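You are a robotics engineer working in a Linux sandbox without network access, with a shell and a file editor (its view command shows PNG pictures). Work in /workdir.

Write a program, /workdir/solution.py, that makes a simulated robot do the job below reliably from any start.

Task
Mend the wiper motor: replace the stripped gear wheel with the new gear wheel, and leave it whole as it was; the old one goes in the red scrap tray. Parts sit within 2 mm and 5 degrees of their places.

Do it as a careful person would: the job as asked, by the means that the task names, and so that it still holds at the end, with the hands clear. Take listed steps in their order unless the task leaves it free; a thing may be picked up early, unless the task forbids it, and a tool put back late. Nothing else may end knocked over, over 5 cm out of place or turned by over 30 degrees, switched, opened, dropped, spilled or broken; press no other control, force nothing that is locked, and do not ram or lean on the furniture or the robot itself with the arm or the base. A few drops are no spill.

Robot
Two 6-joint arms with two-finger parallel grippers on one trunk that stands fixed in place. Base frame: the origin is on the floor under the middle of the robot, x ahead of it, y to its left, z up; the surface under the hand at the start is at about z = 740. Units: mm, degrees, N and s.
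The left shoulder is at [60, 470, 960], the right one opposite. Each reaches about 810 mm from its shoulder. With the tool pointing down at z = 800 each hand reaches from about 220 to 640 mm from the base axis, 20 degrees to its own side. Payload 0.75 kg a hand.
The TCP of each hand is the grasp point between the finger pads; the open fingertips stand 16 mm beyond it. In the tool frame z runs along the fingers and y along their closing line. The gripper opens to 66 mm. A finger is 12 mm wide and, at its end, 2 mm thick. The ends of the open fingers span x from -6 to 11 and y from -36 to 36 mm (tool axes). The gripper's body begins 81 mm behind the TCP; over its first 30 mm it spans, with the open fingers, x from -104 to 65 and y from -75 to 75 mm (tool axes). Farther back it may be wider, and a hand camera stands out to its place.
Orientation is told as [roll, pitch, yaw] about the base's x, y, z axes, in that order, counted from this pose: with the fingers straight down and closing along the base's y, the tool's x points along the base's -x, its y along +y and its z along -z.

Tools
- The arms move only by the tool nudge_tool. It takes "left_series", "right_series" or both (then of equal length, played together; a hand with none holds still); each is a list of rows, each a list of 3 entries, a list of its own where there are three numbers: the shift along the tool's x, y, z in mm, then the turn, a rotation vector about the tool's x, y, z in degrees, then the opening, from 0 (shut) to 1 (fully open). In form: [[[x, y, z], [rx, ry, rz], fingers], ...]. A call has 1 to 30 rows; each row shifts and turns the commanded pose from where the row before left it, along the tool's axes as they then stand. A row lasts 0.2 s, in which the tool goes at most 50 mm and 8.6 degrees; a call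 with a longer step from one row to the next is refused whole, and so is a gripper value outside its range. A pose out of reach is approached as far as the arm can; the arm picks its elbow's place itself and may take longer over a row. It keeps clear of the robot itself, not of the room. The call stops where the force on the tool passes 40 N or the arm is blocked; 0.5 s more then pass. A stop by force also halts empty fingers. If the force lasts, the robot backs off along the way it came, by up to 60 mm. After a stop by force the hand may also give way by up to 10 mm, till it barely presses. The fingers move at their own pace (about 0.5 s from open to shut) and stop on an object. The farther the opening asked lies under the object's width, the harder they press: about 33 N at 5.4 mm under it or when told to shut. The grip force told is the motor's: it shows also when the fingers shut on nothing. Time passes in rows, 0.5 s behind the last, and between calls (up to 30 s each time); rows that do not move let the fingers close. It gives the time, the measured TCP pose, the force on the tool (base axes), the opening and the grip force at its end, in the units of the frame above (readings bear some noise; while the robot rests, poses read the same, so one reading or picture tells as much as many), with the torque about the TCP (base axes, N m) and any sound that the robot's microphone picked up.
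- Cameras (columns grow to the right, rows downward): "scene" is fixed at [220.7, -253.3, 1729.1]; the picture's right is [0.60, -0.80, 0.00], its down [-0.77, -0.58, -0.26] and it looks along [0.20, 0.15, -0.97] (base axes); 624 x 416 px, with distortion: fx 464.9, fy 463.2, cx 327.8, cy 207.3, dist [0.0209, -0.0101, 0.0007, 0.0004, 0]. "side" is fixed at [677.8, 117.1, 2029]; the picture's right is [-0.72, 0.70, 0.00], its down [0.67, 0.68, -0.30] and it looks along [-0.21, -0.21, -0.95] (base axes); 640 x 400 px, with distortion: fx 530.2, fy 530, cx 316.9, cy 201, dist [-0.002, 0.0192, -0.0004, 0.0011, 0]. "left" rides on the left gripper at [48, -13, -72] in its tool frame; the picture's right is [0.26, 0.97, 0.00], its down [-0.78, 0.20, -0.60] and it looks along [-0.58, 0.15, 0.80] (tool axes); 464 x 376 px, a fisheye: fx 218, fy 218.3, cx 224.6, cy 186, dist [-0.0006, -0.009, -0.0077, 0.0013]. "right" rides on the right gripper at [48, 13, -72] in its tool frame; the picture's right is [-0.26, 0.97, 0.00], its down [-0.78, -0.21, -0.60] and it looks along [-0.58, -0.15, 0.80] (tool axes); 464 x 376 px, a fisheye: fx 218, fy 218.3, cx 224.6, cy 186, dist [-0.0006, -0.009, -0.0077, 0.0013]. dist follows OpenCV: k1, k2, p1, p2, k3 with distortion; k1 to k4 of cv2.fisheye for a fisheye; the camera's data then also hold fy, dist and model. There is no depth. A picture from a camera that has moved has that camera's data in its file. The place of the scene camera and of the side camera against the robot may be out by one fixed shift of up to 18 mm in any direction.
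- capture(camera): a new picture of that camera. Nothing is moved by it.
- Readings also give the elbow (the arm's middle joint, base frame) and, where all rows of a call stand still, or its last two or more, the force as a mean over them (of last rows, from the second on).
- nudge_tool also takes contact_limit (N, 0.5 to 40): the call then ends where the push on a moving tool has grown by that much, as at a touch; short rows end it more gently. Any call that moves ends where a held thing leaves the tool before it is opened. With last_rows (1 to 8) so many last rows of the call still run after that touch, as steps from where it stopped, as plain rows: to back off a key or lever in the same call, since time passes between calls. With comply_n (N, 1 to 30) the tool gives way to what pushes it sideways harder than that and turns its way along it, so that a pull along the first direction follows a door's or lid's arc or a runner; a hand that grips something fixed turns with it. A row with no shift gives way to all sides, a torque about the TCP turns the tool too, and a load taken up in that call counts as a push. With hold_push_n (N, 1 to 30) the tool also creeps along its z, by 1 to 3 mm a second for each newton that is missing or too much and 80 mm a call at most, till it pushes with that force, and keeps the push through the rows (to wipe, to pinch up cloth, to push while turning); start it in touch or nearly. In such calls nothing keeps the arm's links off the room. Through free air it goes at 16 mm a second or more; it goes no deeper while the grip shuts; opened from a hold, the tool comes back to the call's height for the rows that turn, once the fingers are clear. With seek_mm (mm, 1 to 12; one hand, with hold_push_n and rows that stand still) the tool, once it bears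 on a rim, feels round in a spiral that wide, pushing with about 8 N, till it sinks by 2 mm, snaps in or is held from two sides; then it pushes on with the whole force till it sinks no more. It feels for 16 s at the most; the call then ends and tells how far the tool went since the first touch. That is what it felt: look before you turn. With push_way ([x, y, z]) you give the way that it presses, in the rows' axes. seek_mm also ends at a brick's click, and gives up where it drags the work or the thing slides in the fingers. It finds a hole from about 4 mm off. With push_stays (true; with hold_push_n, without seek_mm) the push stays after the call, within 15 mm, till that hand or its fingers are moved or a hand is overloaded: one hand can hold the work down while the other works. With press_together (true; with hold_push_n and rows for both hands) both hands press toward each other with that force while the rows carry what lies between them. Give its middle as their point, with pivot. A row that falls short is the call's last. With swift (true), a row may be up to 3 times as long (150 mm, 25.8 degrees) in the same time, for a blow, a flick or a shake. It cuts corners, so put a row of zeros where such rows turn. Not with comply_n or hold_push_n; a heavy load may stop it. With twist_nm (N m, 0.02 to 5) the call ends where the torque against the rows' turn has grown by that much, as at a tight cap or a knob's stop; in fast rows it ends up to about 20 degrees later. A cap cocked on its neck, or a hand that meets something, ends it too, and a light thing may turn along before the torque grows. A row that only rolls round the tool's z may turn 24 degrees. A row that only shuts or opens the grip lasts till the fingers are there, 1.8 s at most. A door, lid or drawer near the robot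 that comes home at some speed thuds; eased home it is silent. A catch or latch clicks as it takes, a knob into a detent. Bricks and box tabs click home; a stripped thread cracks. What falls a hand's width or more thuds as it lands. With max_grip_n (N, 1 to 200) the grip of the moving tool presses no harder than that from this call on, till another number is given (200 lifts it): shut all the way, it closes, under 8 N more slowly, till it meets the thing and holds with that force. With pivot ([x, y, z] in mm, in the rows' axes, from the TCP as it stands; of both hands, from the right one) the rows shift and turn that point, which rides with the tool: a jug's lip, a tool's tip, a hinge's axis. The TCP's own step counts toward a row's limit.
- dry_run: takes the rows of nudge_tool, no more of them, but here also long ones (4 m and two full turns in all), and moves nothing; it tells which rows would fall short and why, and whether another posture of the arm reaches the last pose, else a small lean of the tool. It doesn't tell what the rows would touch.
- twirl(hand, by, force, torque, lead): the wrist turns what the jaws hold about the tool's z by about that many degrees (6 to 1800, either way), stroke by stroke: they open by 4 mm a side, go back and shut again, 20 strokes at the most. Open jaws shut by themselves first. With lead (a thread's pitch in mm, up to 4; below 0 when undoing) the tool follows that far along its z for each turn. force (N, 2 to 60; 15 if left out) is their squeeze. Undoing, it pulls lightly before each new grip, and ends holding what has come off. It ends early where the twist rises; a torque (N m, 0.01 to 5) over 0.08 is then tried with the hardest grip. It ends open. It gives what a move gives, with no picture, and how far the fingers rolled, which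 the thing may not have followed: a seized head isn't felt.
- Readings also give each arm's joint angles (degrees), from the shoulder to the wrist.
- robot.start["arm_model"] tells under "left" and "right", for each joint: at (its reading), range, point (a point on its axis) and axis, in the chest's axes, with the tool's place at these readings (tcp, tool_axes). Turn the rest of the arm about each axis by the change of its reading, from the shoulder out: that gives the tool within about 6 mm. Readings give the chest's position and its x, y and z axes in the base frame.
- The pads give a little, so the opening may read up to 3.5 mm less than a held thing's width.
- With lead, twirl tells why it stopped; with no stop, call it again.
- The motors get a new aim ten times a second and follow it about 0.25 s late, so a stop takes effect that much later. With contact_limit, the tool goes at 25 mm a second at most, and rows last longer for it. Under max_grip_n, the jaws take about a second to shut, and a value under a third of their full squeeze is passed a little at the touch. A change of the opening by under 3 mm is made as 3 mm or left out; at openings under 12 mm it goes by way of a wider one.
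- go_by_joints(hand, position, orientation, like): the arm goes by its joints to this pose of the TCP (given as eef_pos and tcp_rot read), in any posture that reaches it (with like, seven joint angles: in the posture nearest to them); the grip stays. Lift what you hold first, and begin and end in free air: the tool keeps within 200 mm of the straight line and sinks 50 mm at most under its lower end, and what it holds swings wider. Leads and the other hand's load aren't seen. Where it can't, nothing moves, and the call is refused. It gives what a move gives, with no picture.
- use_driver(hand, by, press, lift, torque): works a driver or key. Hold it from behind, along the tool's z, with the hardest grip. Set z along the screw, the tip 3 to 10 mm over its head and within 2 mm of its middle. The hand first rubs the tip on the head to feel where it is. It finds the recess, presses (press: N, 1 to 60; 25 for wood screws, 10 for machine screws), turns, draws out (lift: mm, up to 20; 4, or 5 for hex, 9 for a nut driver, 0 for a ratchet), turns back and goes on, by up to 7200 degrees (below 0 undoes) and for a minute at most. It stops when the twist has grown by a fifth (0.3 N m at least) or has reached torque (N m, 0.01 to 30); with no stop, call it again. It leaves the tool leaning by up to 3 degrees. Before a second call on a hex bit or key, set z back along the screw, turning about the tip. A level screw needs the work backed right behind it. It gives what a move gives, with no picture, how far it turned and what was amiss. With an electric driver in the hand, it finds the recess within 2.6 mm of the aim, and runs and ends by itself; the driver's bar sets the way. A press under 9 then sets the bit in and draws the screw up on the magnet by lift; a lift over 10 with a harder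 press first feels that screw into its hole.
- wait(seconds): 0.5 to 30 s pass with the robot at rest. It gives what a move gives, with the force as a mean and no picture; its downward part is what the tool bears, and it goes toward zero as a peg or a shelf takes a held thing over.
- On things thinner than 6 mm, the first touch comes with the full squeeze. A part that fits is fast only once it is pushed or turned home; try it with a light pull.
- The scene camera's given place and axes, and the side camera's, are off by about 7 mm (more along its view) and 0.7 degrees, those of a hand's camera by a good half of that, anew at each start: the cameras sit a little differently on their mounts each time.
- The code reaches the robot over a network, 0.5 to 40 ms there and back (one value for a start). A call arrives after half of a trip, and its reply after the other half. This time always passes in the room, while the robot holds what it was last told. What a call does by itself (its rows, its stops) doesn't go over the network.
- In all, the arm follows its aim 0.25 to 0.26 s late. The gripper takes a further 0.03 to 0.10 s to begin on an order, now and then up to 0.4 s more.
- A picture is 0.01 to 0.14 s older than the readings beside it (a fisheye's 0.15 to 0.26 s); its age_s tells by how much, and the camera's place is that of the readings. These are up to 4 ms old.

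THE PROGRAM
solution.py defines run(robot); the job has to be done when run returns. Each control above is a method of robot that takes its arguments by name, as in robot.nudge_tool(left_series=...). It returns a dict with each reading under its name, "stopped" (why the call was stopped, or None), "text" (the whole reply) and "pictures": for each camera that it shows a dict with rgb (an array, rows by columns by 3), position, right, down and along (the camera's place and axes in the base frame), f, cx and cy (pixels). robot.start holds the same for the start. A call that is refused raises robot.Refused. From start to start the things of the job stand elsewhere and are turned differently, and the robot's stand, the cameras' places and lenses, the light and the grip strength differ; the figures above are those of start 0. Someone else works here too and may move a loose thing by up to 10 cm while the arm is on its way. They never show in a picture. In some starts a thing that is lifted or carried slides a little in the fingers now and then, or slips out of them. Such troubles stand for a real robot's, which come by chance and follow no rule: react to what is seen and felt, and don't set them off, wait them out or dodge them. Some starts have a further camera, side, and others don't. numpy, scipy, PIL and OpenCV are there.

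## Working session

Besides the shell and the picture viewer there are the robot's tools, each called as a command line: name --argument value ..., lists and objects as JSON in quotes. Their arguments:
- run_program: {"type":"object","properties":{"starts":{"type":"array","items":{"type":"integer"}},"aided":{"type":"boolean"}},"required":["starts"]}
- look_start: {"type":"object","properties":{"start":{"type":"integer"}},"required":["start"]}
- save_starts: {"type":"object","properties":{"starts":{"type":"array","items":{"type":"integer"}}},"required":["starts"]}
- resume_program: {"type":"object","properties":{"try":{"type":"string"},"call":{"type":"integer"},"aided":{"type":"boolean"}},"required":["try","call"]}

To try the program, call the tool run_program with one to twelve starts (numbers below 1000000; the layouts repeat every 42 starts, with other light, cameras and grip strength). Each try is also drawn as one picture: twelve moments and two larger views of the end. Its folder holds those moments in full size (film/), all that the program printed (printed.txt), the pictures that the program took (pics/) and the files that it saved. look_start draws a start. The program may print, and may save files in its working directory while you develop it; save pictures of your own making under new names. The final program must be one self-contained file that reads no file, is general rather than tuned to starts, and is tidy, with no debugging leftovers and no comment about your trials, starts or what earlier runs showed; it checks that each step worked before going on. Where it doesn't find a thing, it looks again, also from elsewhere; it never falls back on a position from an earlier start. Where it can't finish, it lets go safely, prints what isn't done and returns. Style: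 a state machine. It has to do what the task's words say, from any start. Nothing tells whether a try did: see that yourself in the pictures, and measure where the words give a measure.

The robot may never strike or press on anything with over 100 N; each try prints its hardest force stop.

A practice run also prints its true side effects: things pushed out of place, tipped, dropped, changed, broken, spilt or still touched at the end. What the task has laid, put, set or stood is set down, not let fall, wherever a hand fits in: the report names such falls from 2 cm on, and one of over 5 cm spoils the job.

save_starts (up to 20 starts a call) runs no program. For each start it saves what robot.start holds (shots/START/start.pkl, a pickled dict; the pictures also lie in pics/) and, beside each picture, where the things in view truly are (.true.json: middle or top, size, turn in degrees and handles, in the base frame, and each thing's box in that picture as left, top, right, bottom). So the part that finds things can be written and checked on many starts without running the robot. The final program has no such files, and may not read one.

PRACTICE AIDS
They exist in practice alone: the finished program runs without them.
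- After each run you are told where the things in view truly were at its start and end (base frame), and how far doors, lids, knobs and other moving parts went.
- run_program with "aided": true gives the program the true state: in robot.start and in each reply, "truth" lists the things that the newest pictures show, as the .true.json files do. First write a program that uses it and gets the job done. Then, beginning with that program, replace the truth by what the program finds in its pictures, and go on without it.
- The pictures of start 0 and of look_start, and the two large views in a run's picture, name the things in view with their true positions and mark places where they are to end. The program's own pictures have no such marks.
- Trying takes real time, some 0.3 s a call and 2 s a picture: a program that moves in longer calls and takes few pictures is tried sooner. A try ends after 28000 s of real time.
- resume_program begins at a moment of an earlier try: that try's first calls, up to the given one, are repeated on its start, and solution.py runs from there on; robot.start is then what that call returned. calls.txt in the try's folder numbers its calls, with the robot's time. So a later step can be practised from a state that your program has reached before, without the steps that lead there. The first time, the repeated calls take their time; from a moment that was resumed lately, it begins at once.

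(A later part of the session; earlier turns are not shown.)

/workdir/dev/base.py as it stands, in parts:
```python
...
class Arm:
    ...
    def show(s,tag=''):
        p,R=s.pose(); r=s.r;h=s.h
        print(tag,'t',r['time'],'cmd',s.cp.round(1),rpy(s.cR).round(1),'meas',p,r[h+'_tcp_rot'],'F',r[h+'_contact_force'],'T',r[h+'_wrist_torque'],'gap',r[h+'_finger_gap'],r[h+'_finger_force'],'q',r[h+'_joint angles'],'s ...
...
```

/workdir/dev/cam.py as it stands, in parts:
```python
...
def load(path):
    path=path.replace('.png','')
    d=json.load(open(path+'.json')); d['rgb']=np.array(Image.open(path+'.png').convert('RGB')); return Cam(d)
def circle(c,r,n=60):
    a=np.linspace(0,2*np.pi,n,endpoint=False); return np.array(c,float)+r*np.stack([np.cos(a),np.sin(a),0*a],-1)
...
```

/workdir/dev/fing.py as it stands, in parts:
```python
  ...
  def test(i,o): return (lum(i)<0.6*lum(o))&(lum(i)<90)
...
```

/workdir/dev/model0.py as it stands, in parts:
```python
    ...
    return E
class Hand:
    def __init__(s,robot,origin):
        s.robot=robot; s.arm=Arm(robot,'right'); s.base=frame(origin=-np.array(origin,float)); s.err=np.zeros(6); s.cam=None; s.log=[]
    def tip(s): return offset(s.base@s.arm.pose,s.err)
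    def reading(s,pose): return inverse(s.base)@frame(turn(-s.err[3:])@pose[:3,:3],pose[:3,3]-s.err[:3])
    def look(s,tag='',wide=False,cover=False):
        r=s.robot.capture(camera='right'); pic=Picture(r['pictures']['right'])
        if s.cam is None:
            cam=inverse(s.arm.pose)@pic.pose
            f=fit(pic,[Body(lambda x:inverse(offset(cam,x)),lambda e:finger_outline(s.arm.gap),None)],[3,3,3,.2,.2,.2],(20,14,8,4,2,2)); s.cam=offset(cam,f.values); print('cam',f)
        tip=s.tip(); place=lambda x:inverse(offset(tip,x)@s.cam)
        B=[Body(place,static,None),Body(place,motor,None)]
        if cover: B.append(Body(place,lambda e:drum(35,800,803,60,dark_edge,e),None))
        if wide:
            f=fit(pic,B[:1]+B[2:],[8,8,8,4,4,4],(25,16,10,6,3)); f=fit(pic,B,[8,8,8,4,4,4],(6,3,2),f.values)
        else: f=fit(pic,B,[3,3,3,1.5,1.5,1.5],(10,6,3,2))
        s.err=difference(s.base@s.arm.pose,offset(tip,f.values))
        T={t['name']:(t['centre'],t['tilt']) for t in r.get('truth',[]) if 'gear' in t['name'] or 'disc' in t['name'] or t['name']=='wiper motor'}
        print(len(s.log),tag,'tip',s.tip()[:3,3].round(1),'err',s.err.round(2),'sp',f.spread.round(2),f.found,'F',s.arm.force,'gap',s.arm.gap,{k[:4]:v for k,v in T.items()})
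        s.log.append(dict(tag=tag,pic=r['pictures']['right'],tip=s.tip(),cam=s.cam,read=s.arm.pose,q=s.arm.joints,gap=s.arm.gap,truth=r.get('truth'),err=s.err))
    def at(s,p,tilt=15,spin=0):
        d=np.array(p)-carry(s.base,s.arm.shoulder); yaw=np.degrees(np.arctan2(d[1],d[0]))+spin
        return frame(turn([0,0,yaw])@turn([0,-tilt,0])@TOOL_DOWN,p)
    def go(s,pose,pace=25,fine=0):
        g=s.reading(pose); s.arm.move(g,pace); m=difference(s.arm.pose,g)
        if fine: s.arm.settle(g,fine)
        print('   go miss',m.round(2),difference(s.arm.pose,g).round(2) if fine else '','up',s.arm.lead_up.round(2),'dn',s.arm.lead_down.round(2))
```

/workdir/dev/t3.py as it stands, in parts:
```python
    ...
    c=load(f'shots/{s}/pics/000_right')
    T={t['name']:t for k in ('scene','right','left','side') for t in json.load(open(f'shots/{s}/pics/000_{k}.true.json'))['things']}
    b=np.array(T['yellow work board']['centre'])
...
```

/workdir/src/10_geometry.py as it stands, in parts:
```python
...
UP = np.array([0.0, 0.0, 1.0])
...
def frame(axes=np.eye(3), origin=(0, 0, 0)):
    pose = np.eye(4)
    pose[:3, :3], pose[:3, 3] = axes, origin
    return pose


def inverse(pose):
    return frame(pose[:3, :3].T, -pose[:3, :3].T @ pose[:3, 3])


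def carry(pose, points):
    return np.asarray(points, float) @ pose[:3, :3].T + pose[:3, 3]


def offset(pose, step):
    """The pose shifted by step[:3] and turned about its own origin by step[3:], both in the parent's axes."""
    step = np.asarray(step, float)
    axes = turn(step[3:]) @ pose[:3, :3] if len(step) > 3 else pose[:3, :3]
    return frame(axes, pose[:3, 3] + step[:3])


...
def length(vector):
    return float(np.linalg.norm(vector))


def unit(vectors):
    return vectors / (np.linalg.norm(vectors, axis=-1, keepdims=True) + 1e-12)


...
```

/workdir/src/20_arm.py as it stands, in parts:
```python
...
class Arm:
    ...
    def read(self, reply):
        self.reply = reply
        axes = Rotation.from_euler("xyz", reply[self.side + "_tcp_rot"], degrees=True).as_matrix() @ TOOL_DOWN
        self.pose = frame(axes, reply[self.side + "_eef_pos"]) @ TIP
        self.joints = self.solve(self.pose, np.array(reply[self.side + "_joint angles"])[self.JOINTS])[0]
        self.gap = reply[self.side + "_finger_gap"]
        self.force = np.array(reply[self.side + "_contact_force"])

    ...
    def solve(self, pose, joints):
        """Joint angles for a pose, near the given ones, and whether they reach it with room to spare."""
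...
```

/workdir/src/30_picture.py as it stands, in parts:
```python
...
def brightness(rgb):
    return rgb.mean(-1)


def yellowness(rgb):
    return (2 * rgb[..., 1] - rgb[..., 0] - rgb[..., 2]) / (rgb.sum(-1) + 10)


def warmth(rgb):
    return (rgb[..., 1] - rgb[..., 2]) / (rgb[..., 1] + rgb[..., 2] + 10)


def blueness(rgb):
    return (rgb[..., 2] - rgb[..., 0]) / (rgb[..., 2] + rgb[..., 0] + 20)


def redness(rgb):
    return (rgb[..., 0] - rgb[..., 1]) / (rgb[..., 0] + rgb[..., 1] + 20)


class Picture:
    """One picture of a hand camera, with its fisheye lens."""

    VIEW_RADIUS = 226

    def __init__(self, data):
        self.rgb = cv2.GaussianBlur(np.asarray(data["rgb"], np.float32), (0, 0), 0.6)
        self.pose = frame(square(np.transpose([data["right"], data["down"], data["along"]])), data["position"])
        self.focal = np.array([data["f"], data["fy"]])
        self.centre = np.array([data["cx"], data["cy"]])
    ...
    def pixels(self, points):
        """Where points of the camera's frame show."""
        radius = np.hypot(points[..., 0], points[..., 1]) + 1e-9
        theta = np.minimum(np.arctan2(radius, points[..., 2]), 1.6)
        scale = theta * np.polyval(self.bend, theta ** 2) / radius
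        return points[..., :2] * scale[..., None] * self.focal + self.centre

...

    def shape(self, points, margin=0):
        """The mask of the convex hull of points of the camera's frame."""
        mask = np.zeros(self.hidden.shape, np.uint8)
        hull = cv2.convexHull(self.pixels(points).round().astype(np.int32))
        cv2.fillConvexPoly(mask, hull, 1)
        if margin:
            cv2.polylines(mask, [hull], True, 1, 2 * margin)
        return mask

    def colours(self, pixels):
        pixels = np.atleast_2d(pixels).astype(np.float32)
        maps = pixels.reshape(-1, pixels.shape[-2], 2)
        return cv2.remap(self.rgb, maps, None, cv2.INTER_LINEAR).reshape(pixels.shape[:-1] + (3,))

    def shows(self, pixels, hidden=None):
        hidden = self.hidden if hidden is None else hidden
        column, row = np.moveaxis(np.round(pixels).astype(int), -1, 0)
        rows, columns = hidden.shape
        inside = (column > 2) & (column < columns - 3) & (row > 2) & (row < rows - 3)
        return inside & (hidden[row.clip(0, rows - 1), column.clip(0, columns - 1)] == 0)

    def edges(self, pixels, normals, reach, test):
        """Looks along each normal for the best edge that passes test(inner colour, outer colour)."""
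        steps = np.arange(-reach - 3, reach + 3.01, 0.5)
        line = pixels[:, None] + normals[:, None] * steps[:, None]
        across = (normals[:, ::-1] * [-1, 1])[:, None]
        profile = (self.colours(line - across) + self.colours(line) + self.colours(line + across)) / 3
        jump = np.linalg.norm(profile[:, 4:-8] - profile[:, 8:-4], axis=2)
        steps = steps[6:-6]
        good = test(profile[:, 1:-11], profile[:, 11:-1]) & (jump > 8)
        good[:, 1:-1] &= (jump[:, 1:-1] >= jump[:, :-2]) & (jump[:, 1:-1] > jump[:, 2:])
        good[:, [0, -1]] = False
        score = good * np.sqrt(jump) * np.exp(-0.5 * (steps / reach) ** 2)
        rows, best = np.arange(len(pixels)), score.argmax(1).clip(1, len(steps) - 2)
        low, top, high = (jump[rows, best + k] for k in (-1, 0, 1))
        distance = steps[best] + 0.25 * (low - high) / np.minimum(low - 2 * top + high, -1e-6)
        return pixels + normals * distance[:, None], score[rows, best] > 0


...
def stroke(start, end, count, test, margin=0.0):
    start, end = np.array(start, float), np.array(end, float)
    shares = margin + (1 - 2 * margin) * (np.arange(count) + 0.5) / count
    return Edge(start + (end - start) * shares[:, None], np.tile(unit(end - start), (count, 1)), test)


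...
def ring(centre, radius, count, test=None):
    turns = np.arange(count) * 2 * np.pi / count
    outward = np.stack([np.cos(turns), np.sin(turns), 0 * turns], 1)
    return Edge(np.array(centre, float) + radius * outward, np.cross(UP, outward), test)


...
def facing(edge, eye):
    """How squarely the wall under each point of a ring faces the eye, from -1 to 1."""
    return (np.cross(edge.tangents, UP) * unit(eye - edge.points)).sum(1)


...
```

View /tmp/a.png

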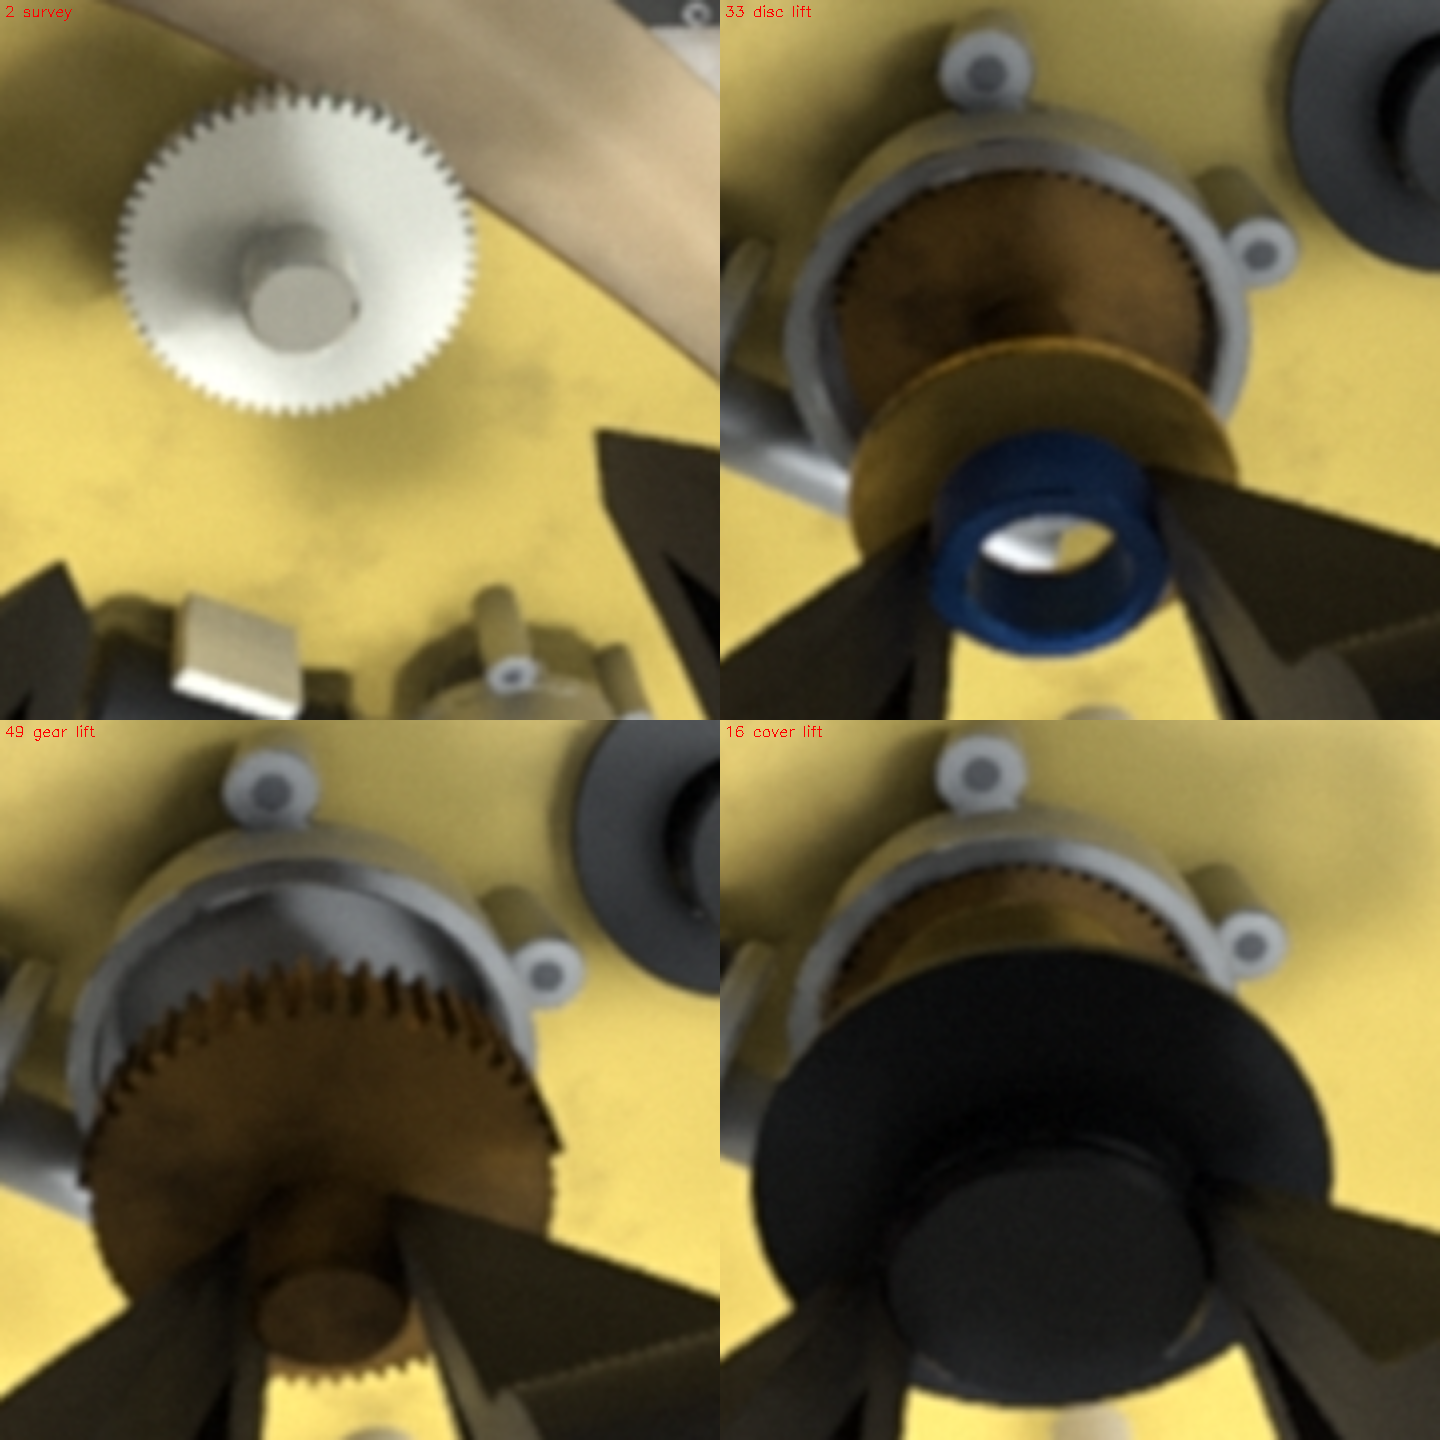

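```bash
cd /workdir && cat > dev/lib.py <<'EOF'
import glob,sys
np_src=''.join(open(f).read() for f in sorted(glob.glob('/workdir/src/[123]0_*.py')))
exec(np_src)
import pickle
np.set_printoptions(suppress=True,linewidth=200,precision=2)
EOF
cat > dev/ba.py <<'EOF'
exec(open('/workdir/dev/lib.py').read())
exec(open('/workdir/dev/model0.py').read().split('class Hand')[0])
log=pickle.load(open('runs/007_start0/log.pkl','rb'))
def anyedge(i,o): return np.ones(i.shape[:-1],bool)
def grey_on_yellow(i,o): return (warmth(o)-warmth(i)>0.06)&(warmth(i)<0.16)
def darker(i,o): return brightness(i)<0.85*brightness(o)
def lighter(i,o): return brightness(i)>1.3*brightness(o)
def blue(i,o): return blueness(i)-blueness(o)>0.25
def notblue(i,o): return blueness(o)-blueness(i)>0.2
P=dict(bx0=-125,bx1=175,r1x=-50.4,r1y=-202,r2x=121.5,r2y=108,rr=13,rz=782,rh=5.5,
 cx0=7.3,cx1=15.7,cx2=68.5,cx3=76.5,cy0=-108,cy1=-72,cz=782,
 l1x=-32,l1y=26.5,l2x=-32,l2y=-27.5,lr=6.8,lz=782,ld=3.3,ax0=35.2,ax1=48.2,ay0=-109.5,ay1=-63.3,az=804,
 ro=35,ri=31,hz=800,br=5.5,bz=781,fr=31,cvr=35.5,cvz=803,cvb=800,dr=13,dz=807,di=9.3,db=796,pr=24,pz=796,hr=8.7,hubz=811)
names=list(P); p0=np.array([P[n] for n in names],float)
from types import SimpleNamespace as NS
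# features: (name, body, edge, visibility)
def feats(p,i):
    s=NS(**dict(zip(names,p))); F=[]
    allv=lambda e,eye:np.ones(len(e.points),bool)
    far=lambda lim:(lambda e,eye:facing(e,eye)<lim)
    near=lambda lim:(lambda e,eye:facing(e,eye)>lim)
    def rect(x0,x1,y0,y1,z,n,test,m):
        c=np.array([(x0,y0,z),(x1,y0,z),(x1,y1,z),(x0,y1,z)])
        return [stroke(a,b,k,test,m/max(4,k*3)) for a,b,k in zip(c,np.roll(c,-1,0),n*2)]
    for e in rect(s.bx0,s.bx1,-294,256,752,[40,70],board_edge,0): F.append(('board',0,e,far(0)))
    for c in ((s.r1x,s.r1y,s.rz),(s.r2x,s.r2y,s.rz)):
        F.append(('rest',0,ring(c,s.rr,20,grey_on_yellow),far(0.1)))
        F.append(('resth',0,ring(c,s.rh,12,darker),near(-0.1)))
    for e in rect(s.cx0,s.cx1,s.cy0,s.cy1,s.cz,[2,9],pale_edge,1)[:3]: F.append(('cradle',0,e,allv))
    for e in rect(s.cx2,s.cx3,s.cy0,s.cy1,s.cz,[2,9],pale_edge,1)[:3]: F.append(('cradle2',0,e,lambda e,eye:np.full(len(e.points),eye[0]>20)))
    for e in rect(s.ax0,s.ax1,s.ay0,s.ay1,s.az,[4,15],lighter,1): F.append(('label',1,e,allv))
    for c in ((s.l1x,s.l1y,s.lz),(s.l2x,s.l2y,s.lz)):
        F.append(('leg',1,ring(c,s.lr,16,grey_on_yellow),allv)); F.append(('dot',1,ring(c,s.ld,10,darker),allv))
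    if i in range(23,28) or i in range(34,44) or i>=50:
        F.append(('ro',1,ring((0,0,s.hz),s.ro,70,grey_on_yellow),far(0.05)))
        F.append(('ronear',1,ring((0,0,s.hz),s.ro,70,grey_on_yellow),near(0.05)))
        F.append(('ri',1,ring((0,0,s.hz),s.ri,70,anyedge),near(0.1)))
    if i>=54:
        F.append(('bore',1,ring((0,0,s.bz),s.br,16,darker),allv))
        F.append(('floor',1,ring((0,0,s.bz),s.ri,50,anyedge),far(-0.25)))
    if i<=10:
        F.append(('cov',1,ring((0,0,s.cvz),s.cvr,70,dark_edge),far(0)))
        F.append(('covn',1,ring((0,0,s.cvb),s.cvr,70,dark_edge),near(0.05)))
    if i in (17,24,25,26,27):
        F.append(('dtop',1,ring((0,0,s.dz),s.dr,30,blue),far(0)))
        F.append(('dbot',1,ring((0,0,s.db),s.dr,30,blue),near(0.05)))
        F.append(('plate',1,ring((0,0,s.pz),s.pr,40,anyedge),allv))
    return F
def fingermask(pic,cam,gap):
    m=pic.hidden.copy()
    for sg in (-1,1):
        pts=[(x,sg*(gap/2+w),z) for x,w,z in ((4.85,0,0),(-4.85,0,0),(4.85,2.1,0),(-27.6,6.5,-61.5),(11.9,13,-31.5),(18,6,-60),(20,30,-60),(-30,40,-60))]
        pts=np.array(pts); dense=np.concatenate([a+(b-a)*np.linspace(0,1,6)[:,None] for a in pts for b in pts])
        m|=pic.shape(carry(inverse(cam),dense),3)
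    return m
held=set(range(11,23))|set(range(28,40))|set(range(44,53))
use=[i for i in range(len(log)) if i not in held]
seg=lambda i:0 if i<=11 else 1 if i<28 else 2 if i<44 else 3
pics={i:Picture(log[i]['pic']) for i in use}
masks={i:fingermask(pics[i],log[i]['cam'],log[i]['gap']) for i in use}
cams={i:log[i]['tip']@log[i]['cam'] for i in use}
M0=frame(origin=(0,0,790))
def motorpose(v): return offset(M0,np.r_[v])@inverse(M0)
mv=np.zeros((4,6)); p=p0.copy()
for it,reach in enumerate((4,3,3,2,2,2)):
    N=len(p)+24+6*len(use); H=np.zeros((N,N)); g=np.zeros(N); stats={}
    for k,i in enumerate(use):
        pic=pics[i]; sel=[]
        def poses(cv,m): c=inverse(offset(cams[i],cv)); return [c,c@motorpose(m)]
        PS=poses(np.zeros(6),mv[seg(i)])
        for name,b,e,vis in feats(p,i):
            px=pic.pixels(carry(PS[b],e.points)); keep=vis(e,inverse(PS[b])[:3,3])&pic.shows(px,masks[i])
            al=unit(pic.pixels(carry(PS[b],e.points+0.1*e.tangents))-px); n=al[:,::-1]*[-1,1]
            f,good=pic.edges(px,n,reach,e.test); sel.append((keep&good,f,n,keep.sum()))
        def res(pp,cv,m,F=None):
            Q=poses(cv,m); F=F or feats(pp,i)
            return [((pic.pixels(carry(Q[b],e.points))-f)*n).sum(1)[s] for (nm,b,e,v),(s,f,n,_) in zip(F,sel)]
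        F0=feats(p,i); r=res(p,np.zeros(6),mv[seg(i)],F0)
        for (nm,*_),x,s in zip(F0,r,sel): stats.setdefault(nm,[[],0]); stats[nm][0]+=list(x); stats[nm][1]+=s[3]
        r=np.concatenate(r); J=np.zeros((len(r),N))
        for j in range(len(p)): J[:,j]=(np.concatenate(res(p+0.01*np.eye(len(p))[j],np.zeros(6),mv[seg(i)]))-r)/0.01
        for j in range(6):
            d=0.01*np.eye(6)[j]
            J[:,len(p)+6*seg(i)+j]=(np.concatenate(res(p,np.zeros(6),mv[seg(i)]+d,F0))-r)/0.01
            J[:,len(p)+24+6*k+j]=(np.concatenate(res(p,d,mv[seg(i)],F0))-r)/0.01
        w=1/(1+(r/0.35)**2)/0.4**2; H+=J.T@(J*w[:,None]); g+=J.T@(w*r)
    pr=np.r_[np.full(len(p),2.),np.tile([1,1,.05,.7,.7,.5],4),np.tile([5,5,5,3,3,3],len(use))]
    pr[names.index('bx0')]=0.3; pr[len(p)+5]=0.01
    cur=np.r_[p-p0,mv.ravel(),np.zeros(6*len(use))]
    H+=np.diag(pr**-2.); d=-np.linalg.solve(H,g+cur/pr**2)
    p+=d[:len(p)]; mv+=d[len(p):len(p)+24].reshape(4,6)
    for k,i in enumerate(use): cams[i]=offset(cams[i],d[len(p)+24+6*k:][:6])
sd=np.sqrt(np.diag(np.linalg.inv(H)))
print(' '.join(f'{n}={v:.2f}({s:.2f})' for n,v,s in zip(names,p,sd))); print(mv)
for k,(x,n) in stats.items(): x=np.array(x); print(k,len(x),n,'med',np.median(x).round(2),'mad',(1.48*np.median(np.abs(x))).round(2),'in',(np.abs(x)<.7).mean().round(2))
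pickle.dump((dict(zip(names,p)),mv,cams),open('/tmp/ba.pkl','wb'))
EOF
time python3 dev/ba.py
```

```text
bx0=-125.09(0.24) bx1=175.23(0.31) r1x=-50.43(0.32) r1y=-204.20(0.17) r2x=125.16(0.38) r2y=111.30(0.30) rr=13.41(0.06) rz=778.95(0.21) rh=5.47(0.07) cx0=7.29(2.00) cx1=15.36(0.27) cx2=68.50(2.00) cx3=76.50(2.00) cy0=-107.21(0.20) cy1=-70.68(0.19) cz=782.30(0.20) l1x=-32.20(0.06) l1y=27.11(0.06) l2x=-32.13(0.05) l2y=-26.94(0.05) lr=6.64(0.02) lz=782.75(0.18) ld=2.82(0.01) ax0=35.92(0.09) ax1=48.53(0.10) ay0=-109.58(0.14) ay1=-62.79(0.08) az=806.02(0.18) ro=35.83(0.05) ri=31.61(0.05) hz=800.67(0.16) br=5.43(0.05) bz=782.36(0.19) fr=31.00(2.00) cvr=35.77(0.05) cvz=803.49(0.17) cvb=801.86(0.20) dr=13.19(0.09) dz=807.23(0.22) di=9.30(2.00) db=796.54(0.25) pr=24.02(0.04) pz=796.04(0.18) hr=8.70(2.00) hubz=811.00(2.00)
[[-0.28  0.39 -0.    0.66  0.23  0.  ]
 [ 0.66  0.48 -0.01  0.59  0.37 -1.07]
 [ 0.14  0.75  0.01  0.55  0.19 -0.81]
 [-0.36  0.53  0.01  0.58  0.19 -0.51]]
board 1814 2079 med 0.0 mad 0.13 in 0.99
rest 258 264 med -0.02 mad 0.17 in 0.99
resth 111 141 med -0.04 mad 0.25 in 0.97
cradle 264 264 med 0.0 mad 0.13 in 0.99
cradle2 0 0 med nan mad nan in nan
label 690 783 med -0.01 mad 0.14 in 1.0
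leg 640 766 med -0.0 mad 0.4 in 0.84
dot 416 473 med 0.02 mad 0.18 in 0.98
cov 396 428 med -0.01 mad 0.18 in 0.98
covn 222 241 med 0.03 mad 0.21 in 0.95
ro 302 551 med -0.02 mad 0.26 in 0.96
ronear 254 287 med -0.14 mad 0.7 in 0.7
ri 273 275 med -0.03 mad 0.56 in 0.81
dtop 62 67 med -0.04 mad 0.9 in 0.63
dbot 53 53 med -0.22 mad 0.8 in 0.74
plate 139 151 med 0.03 mad 0.48 in 0.84
bore 80 80 med -0.01 mad 0.71 in 0.62
floor 107 119 med -0.04 mad 0.26 in 0.92
numpy/_core/fromnumeric.py:3860: RuntimeWarning: Mean of empty slice.
  return _methods._mean(a, axis=axis, dtype=dtype,
numpy/_core/_methods.py:144: RuntimeWarning: invalid value encountered in scalar divide
  ret = ret.dtype.type(ret / rcount)
/workdir/dev/ba.py:95: RuntimeWarning: Mean of empty slice.
  for k,(x,n) in stats.items(): x=np.array(x); print(k,len(x),n,'med',np.median(x).round(2),'mad',(1.48*np.median(np.abs(x))).round(2),'in',(np.abs(x)<.7).mean().round(2))

real	0m17.807s
user	0m32.365s
sys	0m0.399s
```

```bash
cd /workdir && cat > dev/ov.py <<'EOF'
exec(open('/workdir/dev/lib.py').read())
log=pickle.load(open('runs/007_start0/log.pkl','rb'))
P,mv,cams=pickle.load(open('/tmp/ba.pkl','rb'))
M0=frame(origin=(0,0,790)); ims=[]
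for i,sg in ((55,3),(56,3),(58,3),(26,1)):
    pic=Picture(log[i]['pic']); T=inverse(cams[i])@offset(M0,mv[sg])@inverse(M0)
    c=pic.pixels(carry(T,[0,0,790])).astype(int); S=6; R=72
    l,t=max(0,c[0]-R),max(0,c[1]-R)
    im=np.array(log[i]['pic']['rgb'],np.uint8)[t:t+2*R,l:l+2*R,::-1]; im=(255*(im/255.)**0.7).astype(np.uint8)
    im=cv2.resize(im,None,fx=S,fy=S,interpolation=cv2.INTER_CUBIC)
    rings=[(P['ro'],P['hz']),(P['ri'],P['hz']),(P['br'],P['bz']),(P['ri'],P['bz'])] if i>50 else [(P['ro'],P['hz']),(P['ri'],P['hz']),(13.1,807.2),(13.1,796.3),(24,796)]
    for r,z in rings:
        for q in pic.pixels(carry(T,ring((0,0,z),r,int(r*2)+10).points)):
            cv2.circle(im,tuple((((q-[l,t])+0.5)*S-0.5).round().astype(int).tolist()),1,(0,0,255),-1)
    ims.append(im)
cv2.imwrite('/tmp/a.png',np.vstack([np.hstack(ims[:2]),np.hstack(ims[2:])]))
EOF
python3 dev/ov.py
```

```text
(no output)
```

View /tmp/a.png

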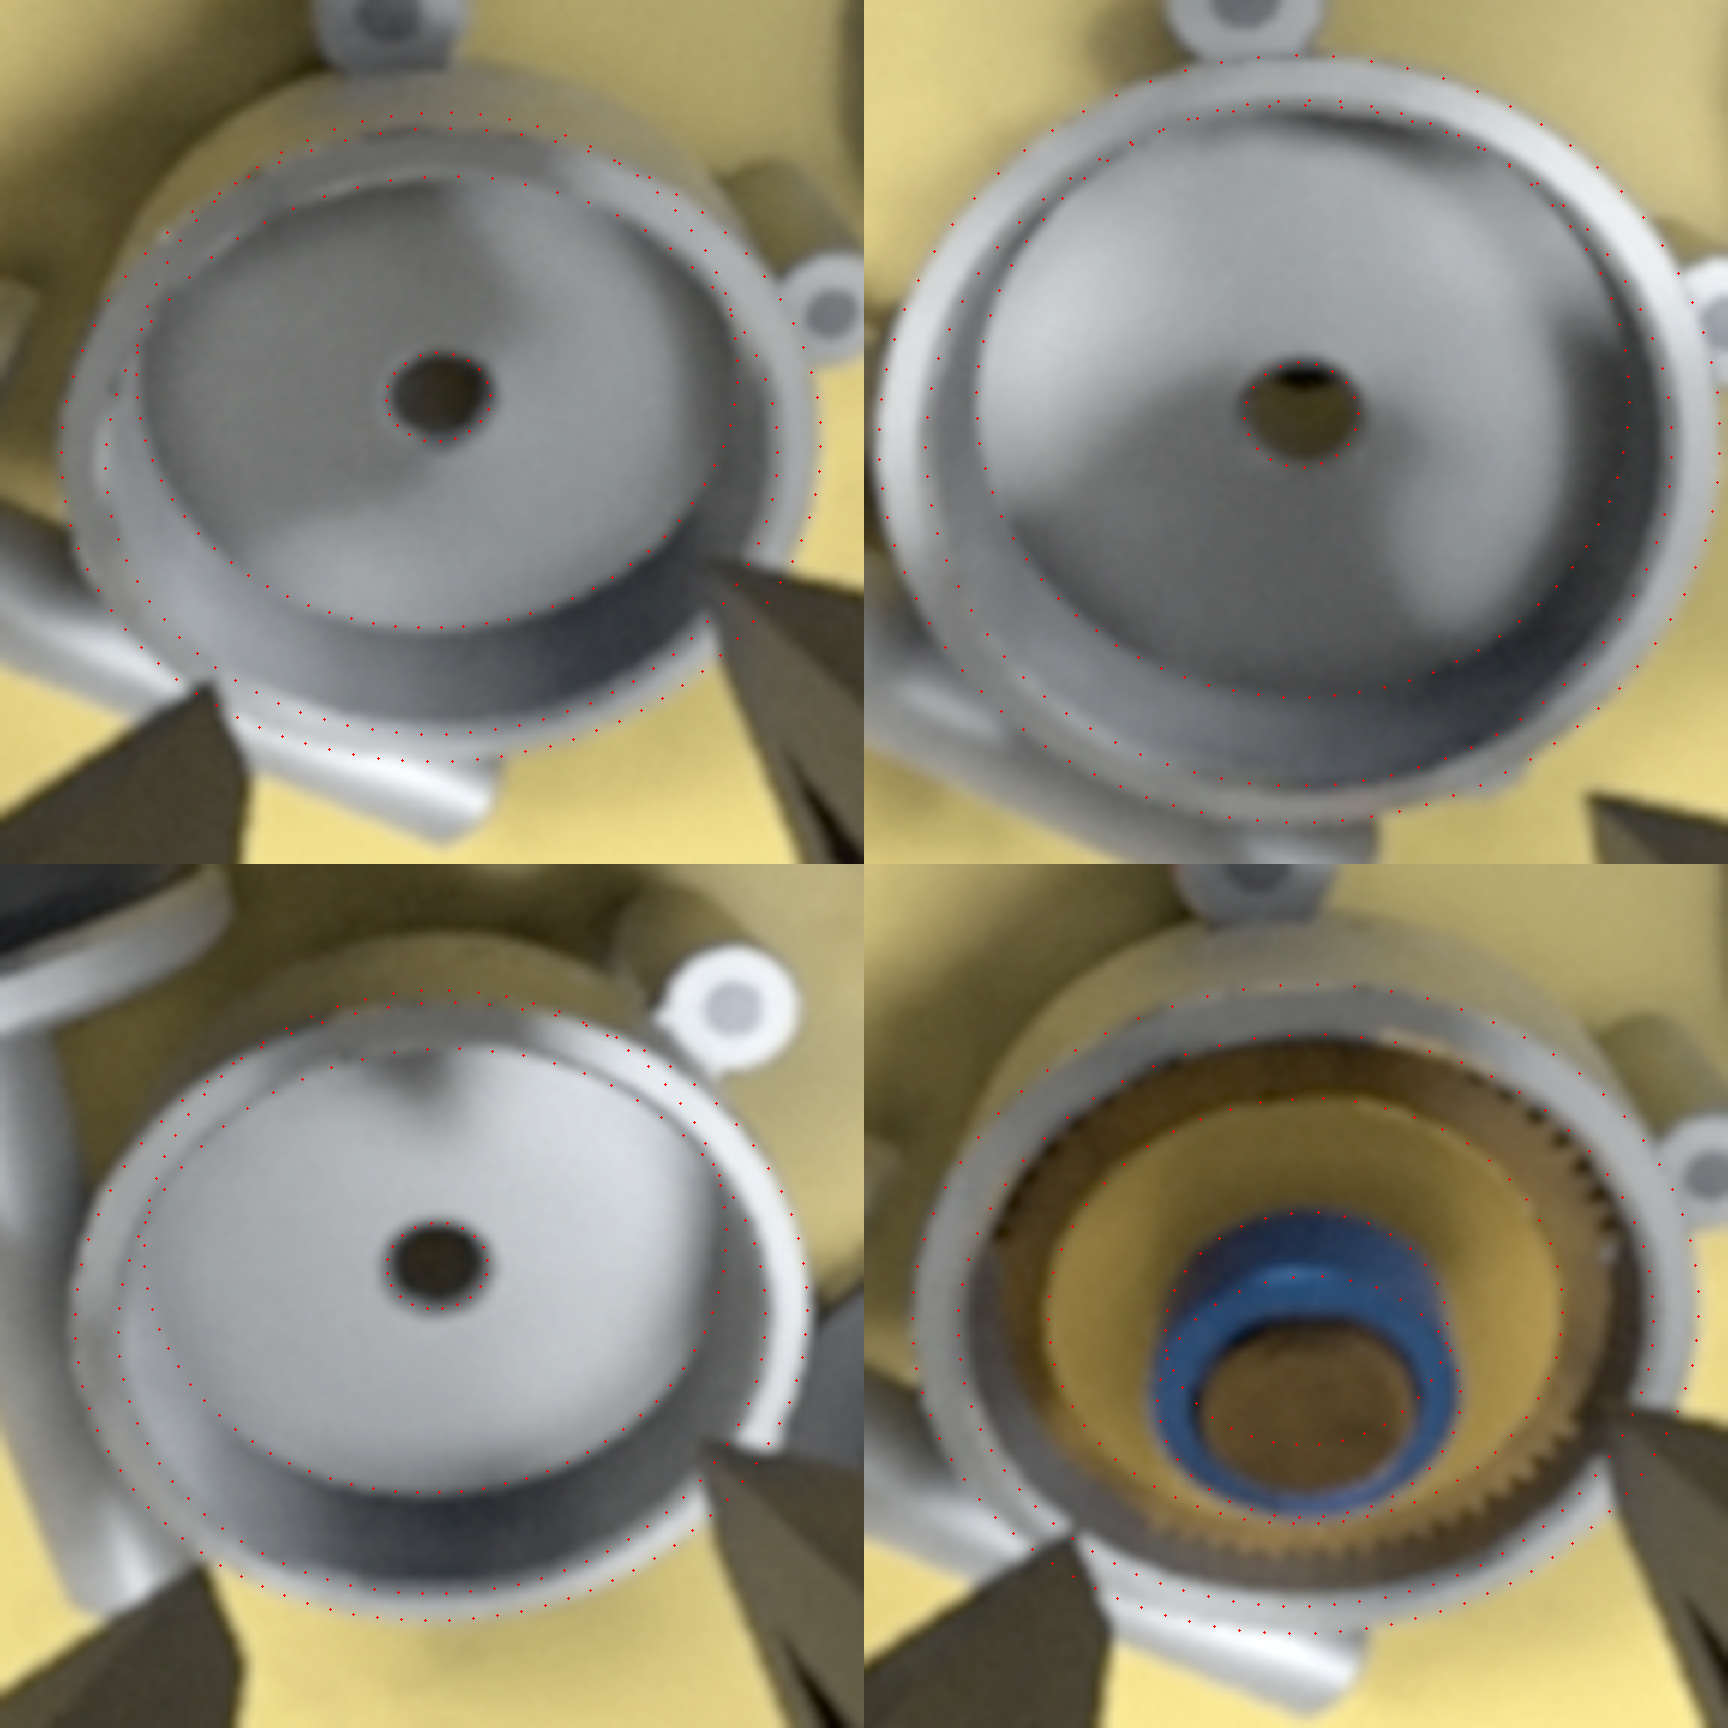

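```bash
cd /workdir && cat > dev/colstat.py <<'EOF'
exec(open('/workdir/dev/lib.py').read())
import json,glob,os
from PIL import Image
rows={}
for d in sorted(glob.glob('shots/*')):
    for cam in ('right','left'):
        f=glob.glob(f'{d}/pics/*{cam}.true.json')
        if not f: continue
        T=json.load(open(f[0])); im=np.array(Image.open(f[0].replace('.true.json','.png')).convert('RGB')).astype(float)
        T=T if isinstance(T,list) else T.get('things',T)
        for t in T:
            b=t.get('box')
            if b is None: continue
            l,u,r,w=b
            if min(r-l,w-u)<14 or l<3 or u<3 or r>460: continue
            cx,cy=(l+r)/2,(u+w)/2; dx,dy=(r-l)/5,(w-u)/5
            px=im[int(cy-dy):int(cy+dy)+1,int(cx-dx):int(cx+dx)+1].reshape(-1,3)
            rows.setdefault(t['name'],[]).append(np.median(px,0))
        y=im[(yellowness(im)>0.085)&(warmth(im)>0.14)&(brightness(im)>60)]
        if len(y)>2000: rows.setdefault('yellow',[]).append(np.median(y,0))
        y=im[(yellowness(im)<0.07)&(warmth(im)>0.06)&(brightness(im)>90)&(redness(im)<0.15)]
        if len(y)>2000: rows.setdefault('wood',[]).append(np.median(y,0))
for k,v in rows.items():
    v=np.array(v); print(k,len(v))
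    for f in (brightness,warmth,yellowness,redness,blueness): print('   ',f.__name__,np.percentile(f(v),[0,5,25,50,75,95,100]))
EOF
python3 dev/colstat.py | grep -A5 -E '^(new gear|gear case|red scrap|yellow [0-9]|wood)'
```

```text
new gear wheel 98
    brightness [  0.     0.57 189.04 230.   249.67 255.   255.  ]
    warmth [-0.01  0.    0.    0.02  0.04  0.08  0.13]
    yellowness [-0.01 -0.    0.    0.01  0.02  0.04  0.08]
    redness [-0.03 -0.02 -0.    0.    0.01  0.03  0.05]
    blueness [-0.18 -0.08 -0.05 -0.01  0.    0.01  0.04]
gear case cover 115
    brightness [ 0.   38.   46.   54.   61.   68.77 76.33]
    warmth [-0.05 -0.04 -0.02 -0.01  0.    0.14  0.24]
    yellowness [-0.03 -0.02 -0.01  0.    0.01  0.05  0.07]
    redness [-0.05 -0.04 -0.01  0.    0.01  0.05  0.09]
    blueness [-0.29 -0.15 -0.    0.01  0.03  0.07  0.09]
red scrap tray 108
    brightness [ 70.33  84.25  97.04 112.5  129.75 146.88 168.67]
    warmth [0.02 0.03 0.05 0.06 0.08 0.1  0.19]
    yellowness [-0.51 -0.49 -0.46 -0.41 -0.36 -0.31 -0.22]
    redness [0.31 0.4  0.45 0.5  0.55 0.57 0.58]
    blueness [-0.68 -0.62 -0.6  -0.54 -0.49 -0.43 -0.34]
--
yellow 120
    brightness [130.   142.98 159.   173.   187.17 210.38 225.33]
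    warmth [0.2  0.24 0.27 0.29 0.3  0.32 0.37]
    yellowness [0.1  0.11 0.11 0.12 0.13 0.15 0.16]
    redness [0.   0.02 0.04 0.05 0.06 0.08 0.1 ]
    blueness [-0.44 -0.37 -0.35 -0.33 -0.3  -0.26 -0.2 ]
wood 120
    brightness [118.33 132.1  149.   168.17 180.08 201.78 219.67]
    warmth [0.09 0.1  0.11 0.12 0.13 0.14 0.17]
    yellowness [0.01 0.02 0.03 0.03 0.04 0.05 0.06]
    redness [0.01 0.03 0.05 0.06 0.07 0.08 0.09]
    blueness [-0.25 -0.21 -0.19 -0.18 -0.16 -0.13 -0.1 ]
```

```bash
cd /workdir && python3 - <<'EOF'
import pickle
s=pickle.load(open('shots/0/start.pkl','rb'))
print(s['arm_model']['right']['range'])
EOF
python3 - <<'EOF'
import re
s=open('/workdir/src/30_picture.py').read()
a=s.index('    def edges(self')
new='''    def edges(self, pixels, normals, reach, test, grain):
        """Looks along each normal for the best edge that passes test(inner colour, outer colour).

        The colours are averaged over grain pixels along the edge, which smooths away the teeth of a wheel.
        """
        stretch = max(1.0, grain / 4)
        steps = 0.5 * stretch * np.arange(-6 - int(2 * reach / stretch), 7 + int(2 * reach / stretch))
        line = pixels[:, None] + normals[:, None] * steps[:, None]
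        across = (normals[:, ::-1] * [-1, 1])[:, None] * max(2.5, grain)
        profile = sum(self.colours(line + across * share) for share in (-0.4, -0.2, 0.0, 0.2, 0.4)) / 5
        jump = np.linalg.norm(profile[:, 4:-8] - profile[:, 8:-4], axis=2)
        steps = steps[6:-6]
        good = test(profile[:, 1:-11], profile[:, 11:-1]) & (jump > 8)
        good[:, 1:-1] &= (jump[:, 1:-1] >= jump[:, :-2]) & (jump[:, 1:-1] > jump[:, 2:])
        good[:, [0, -1]] = False
        score = good * np.sqrt(jump) * np.exp(-0.5 * (steps / reach) ** 2)
        rows, best = np.arange(len(pixels)), score.argmax(1).clip(1, len(steps) - 2)
        low, top, high = (jump[rows, best + k] for k in (-1, 0, 1))
        distance = steps[best] + 0.25 * stretch * (low - high) / np.minimum(low - 2 * top + high, -1e-6)
        return pixels + normals * distance[:, None], score[rows, best] > 0

    def plan_view(self, height, hidden, cell):
        """The picture as seen from straight above on a level plane: places, colours, and which of them show."""
        x, y = np.meshgrid(*(np.arange(-450, 451, cell) + self.pose[k, 3] for k in (0, 1)), indexing="ij")
        places = np.stack([x, y, np.full(x.shape, height)], -1)
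        pixels = self.pixels(carry(inverse(self.pose), places))
        steep = unit(places - self.pose[:3, 3])[..., 2] < -0.35
        return places, self.colours(pixels), steep & self.shows(pixels, hidden)


# A piece of outline: points, their tangents (anticlockwise round the inside, as the camera sees it),
# a test of the colours on its two sides, and the length of its teeth.
Edge = namedtuple("Edge", "points tangents test grain", defaults=[0.0])
# A rigid thing: place(parameters) is its pose in the camera's frame, outline(eye) its edges as seen from eye.
Body = namedtuple("Body", "place outline hidden")
Fit = namedtuple("Fit", "values found sought")


def stroke(start, end, count, test, margin=0.0):
    start, end = np.array(start, float), np.array(end, float)
    shares = margin + (1 - 2 * margin) * (np.arange(count) + 0.5) / count
    return Edge(start + (end - start) * shares[:, None], np.tile(unit(end - start), (count, 1)), test)


def rectangle(xs, ys, z, spacing, test, margin=0.0):
    corners = np.array([(xs[0], ys[0], z), (xs[1], ys[0], z), (xs[1], ys[1], z), (xs[0], ys[1], z)], float)
    return [stroke(a, b, max(1, int(length(b - a) / spacing)), test, margin / length(b - a))
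            for a, b in zip(corners, np.roll(corners, -1, 0))]


def ring(centre, radius, count, test=None, grain=0.0):
    turns = np.arange(count) * 2 * np.pi / count
    outward = np.stack([np.cos(turns), np.sin(turns), 0 * turns], 1)
    return Edge(np.array(centre, float) + radius * outward, np.cross(UP, outward), test, grain)


def only(edge, keep):
    return edge._replace(points=edge.points[keep], tangents=edge.tangents[keep])


def facing(edge, eye):
    """How squarely the wall under each point of a level outline faces the eye, from -1 to 1."""
    return (np.cross(edge.tangents, UP) * unit(eye - edge.points)).sum(1)


def far_side(edge, eye):
    return only(edge, facing(edge, eye) <= 0)


def near_side(edge, eye):
    return only(edge, facing(edge, eye) > 0)


def fit(picture, bodies, prior, reaches, values=None):
    """Finds the parameters at which the bodies' outlines lie on the picture's edges.

    prior holds how far each parameter may be from zero; the edges are sought anew within each of the reaches.
    """
    prior = np.asarray(prior, float)
    values = np.zeros(len(prior)) if values is None else np.array(values, float)
    for reach in reaches:
        matches, sought = [], []
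        for body in bodies:
            pose = body.place(values)
            parts = [(np.zeros((0, 3)), np.zeros((0, 2)), np.zeros((0, 2)))]
            sought.append(0)
            for edge in body.outline(inverse(pose)[:3, 3]):
                pixels = picture.pixels(carry(pose, edge.points))
                keep = picture.shows(pixels, body.hidden)
                if not keep.any():
                    continue
                edge, pixels = only(edge, keep), pixels[keep]
                along = (picture.pixels(carry(pose, edge.points + 0.1 * edge.tangents)) - pixels) / 0.1
                normals = unit(along)[:, ::-1] * [-1, 1]
                grain = edge.grain * np.linalg.norm(along, axis=1).mean()
                found, good = picture.edges(pixels, normals, reach, edge.test, grain)
                good &= picture.shows(found, body.hidden)
                parts.append((edge.points[good], found[good], normals[good] / max(1.0, grain / 4)))
                sought[-1] += len(pixels)
            matches.append([np.concatenate(column) for column in zip(*parts)])

        def misses(trial):
            return [((picture.pixels(carry(body.place(trial), points)) - found) * normals).sum(1)
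                    for body, (points, found, normals) in zip(bodies, matches)]

        scale = max(0.4, reach / 5)
        for _ in range(4):
            miss = np.concatenate(misses(values))
            slope = np.stack([np.concatenate(misses(values + step)) - miss
                              for step in 0.01 * np.eye(len(values))], 1) / 0.01
            weight = 1 / (1 + (miss / scale) ** 2) / (2 * scale) ** 2
            normal = slope.T @ (slope * weight[:, None]) + np.diag(prior ** -2)
            values = values - np.linalg.solve(normal, slope.T @ (weight * miss) + values / prior ** 2)
    return Fit(values, np.array([(np.abs(miss) < 1.0).sum() for miss in misses(values)]), np.array(sought))


'''
s=s[:a]+new
s=s.replace('''class Picture:
''','''def ramp(value, none, full):
    return np.clip((value - none) / (full - none), 0, 1)


class Picture:
''')
s=s.replace('''        return points[..., :2] * scale''','''        return points[..., :2] * scale''')
s=s.replace('''    def shape(self, points, margin=0):
        """The mask of the convex hull of points of the camera's frame."""
        mask = np.zeros(self.hidden.shape, np.uint8)
        hull = cv2.convexHull(self.pixels(points).round().astype(np.int32))
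        cv2.fillConvexPoly(mask, hull, 1)
        if margin:
            cv2.polylines(mask, [hull], True, 1, 2 * margin)
        return mask
''','''    def shape(self, pose, pieces, margin=0):
        """The mask of convex pieces, each a cloud of points in a frame with that pose."""
        mask = np.zeros(self.hidden.shape, np.uint8)
        for piece in pieces:
            points = carry(inverse(self.pose) @ pose, piece)
            points = points[unit(points)[:, 2] > 0.1]
            if len(points) > 2:
                hull = cv2.convexHull(self.pixels(points).round().astype(np.int32))
                cv2.fillConvexPoly(mask, hull, 1)
                if margin:
                    cv2.polylines(mask, [hull], True, 1, 2 * margin)
        return mask
''')
open('/workdir/src/30_picture.py','w').write(s)
EOF
cat > /workdir/dev/fm.py <<'EOF'
exec(open('/workdir/dev/lib.py').read())
log=pickle.load(open('runs/007_start0/log.pkl','rb'))
def cloud(corners):
    c=np.array(corners,float); return (c[:,None,None]+(c[None,:,None]-c[:,None,None])*np.linspace(0,0.5,3)[:,None]).reshape(-1,3)
FINGER=[[(4.9,0,0),(-4.9,0,0),(4.9,2.1,0),(-4.9,2.1,0),(12,3,-32),(12,13,-32),(-28,6.5,-62),(-28,25,-62)],
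        [(12,8,-32),(16,16,-34),(21,20,-48),(16,42,-48),(8,42,-38),(-28,6.5,-62),(21,20,-66),(-28,45,-62),(21,45,-66)],
        ]
ims=[]
for i in (2,9,40,49):
    pic=Picture(log[i]['pic']); pic.pose=log[i]['cam']; g=log[i]['gap']
    m=pic.shape(np.eye(4),[(cloud(p)+[0,g/2,0])*[1,s,1] for p in FINGER for s in (-1,1)],2)|pic.hidden
    im=np.array(log[i]['pic']['rgb'],np.uint8)[:,:,::-1]; im=(255*(im/255.)**0.6).astype(np.uint8).copy()
    im=cv2.resize(im,None,fx=1.7,fy=1.7); m=cv2.resize(m,None,fx=1.7,fy=1.7)
    cv2.drawContours(im,cv2.findContours(m,cv2.RETR_LIST,cv2.CHAIN_APPROX_NONE)[0],-1,(0,0,255),1); ims.append(im)
cv2.imwrite('/tmp/a.png',np.vstack([np.hstack(ims[:2]),np.hstack(ims[2:])]))
EOF
cd /workdir && python3 dev/fm.py
```

```text
[[-175.0, 175.0], [-104.0, 70.0], [0.0, 0.0], [2.0, 178.0], [-175.0, 175.0], [-105.0, 126.0], [-175.0, 175.0]]
```

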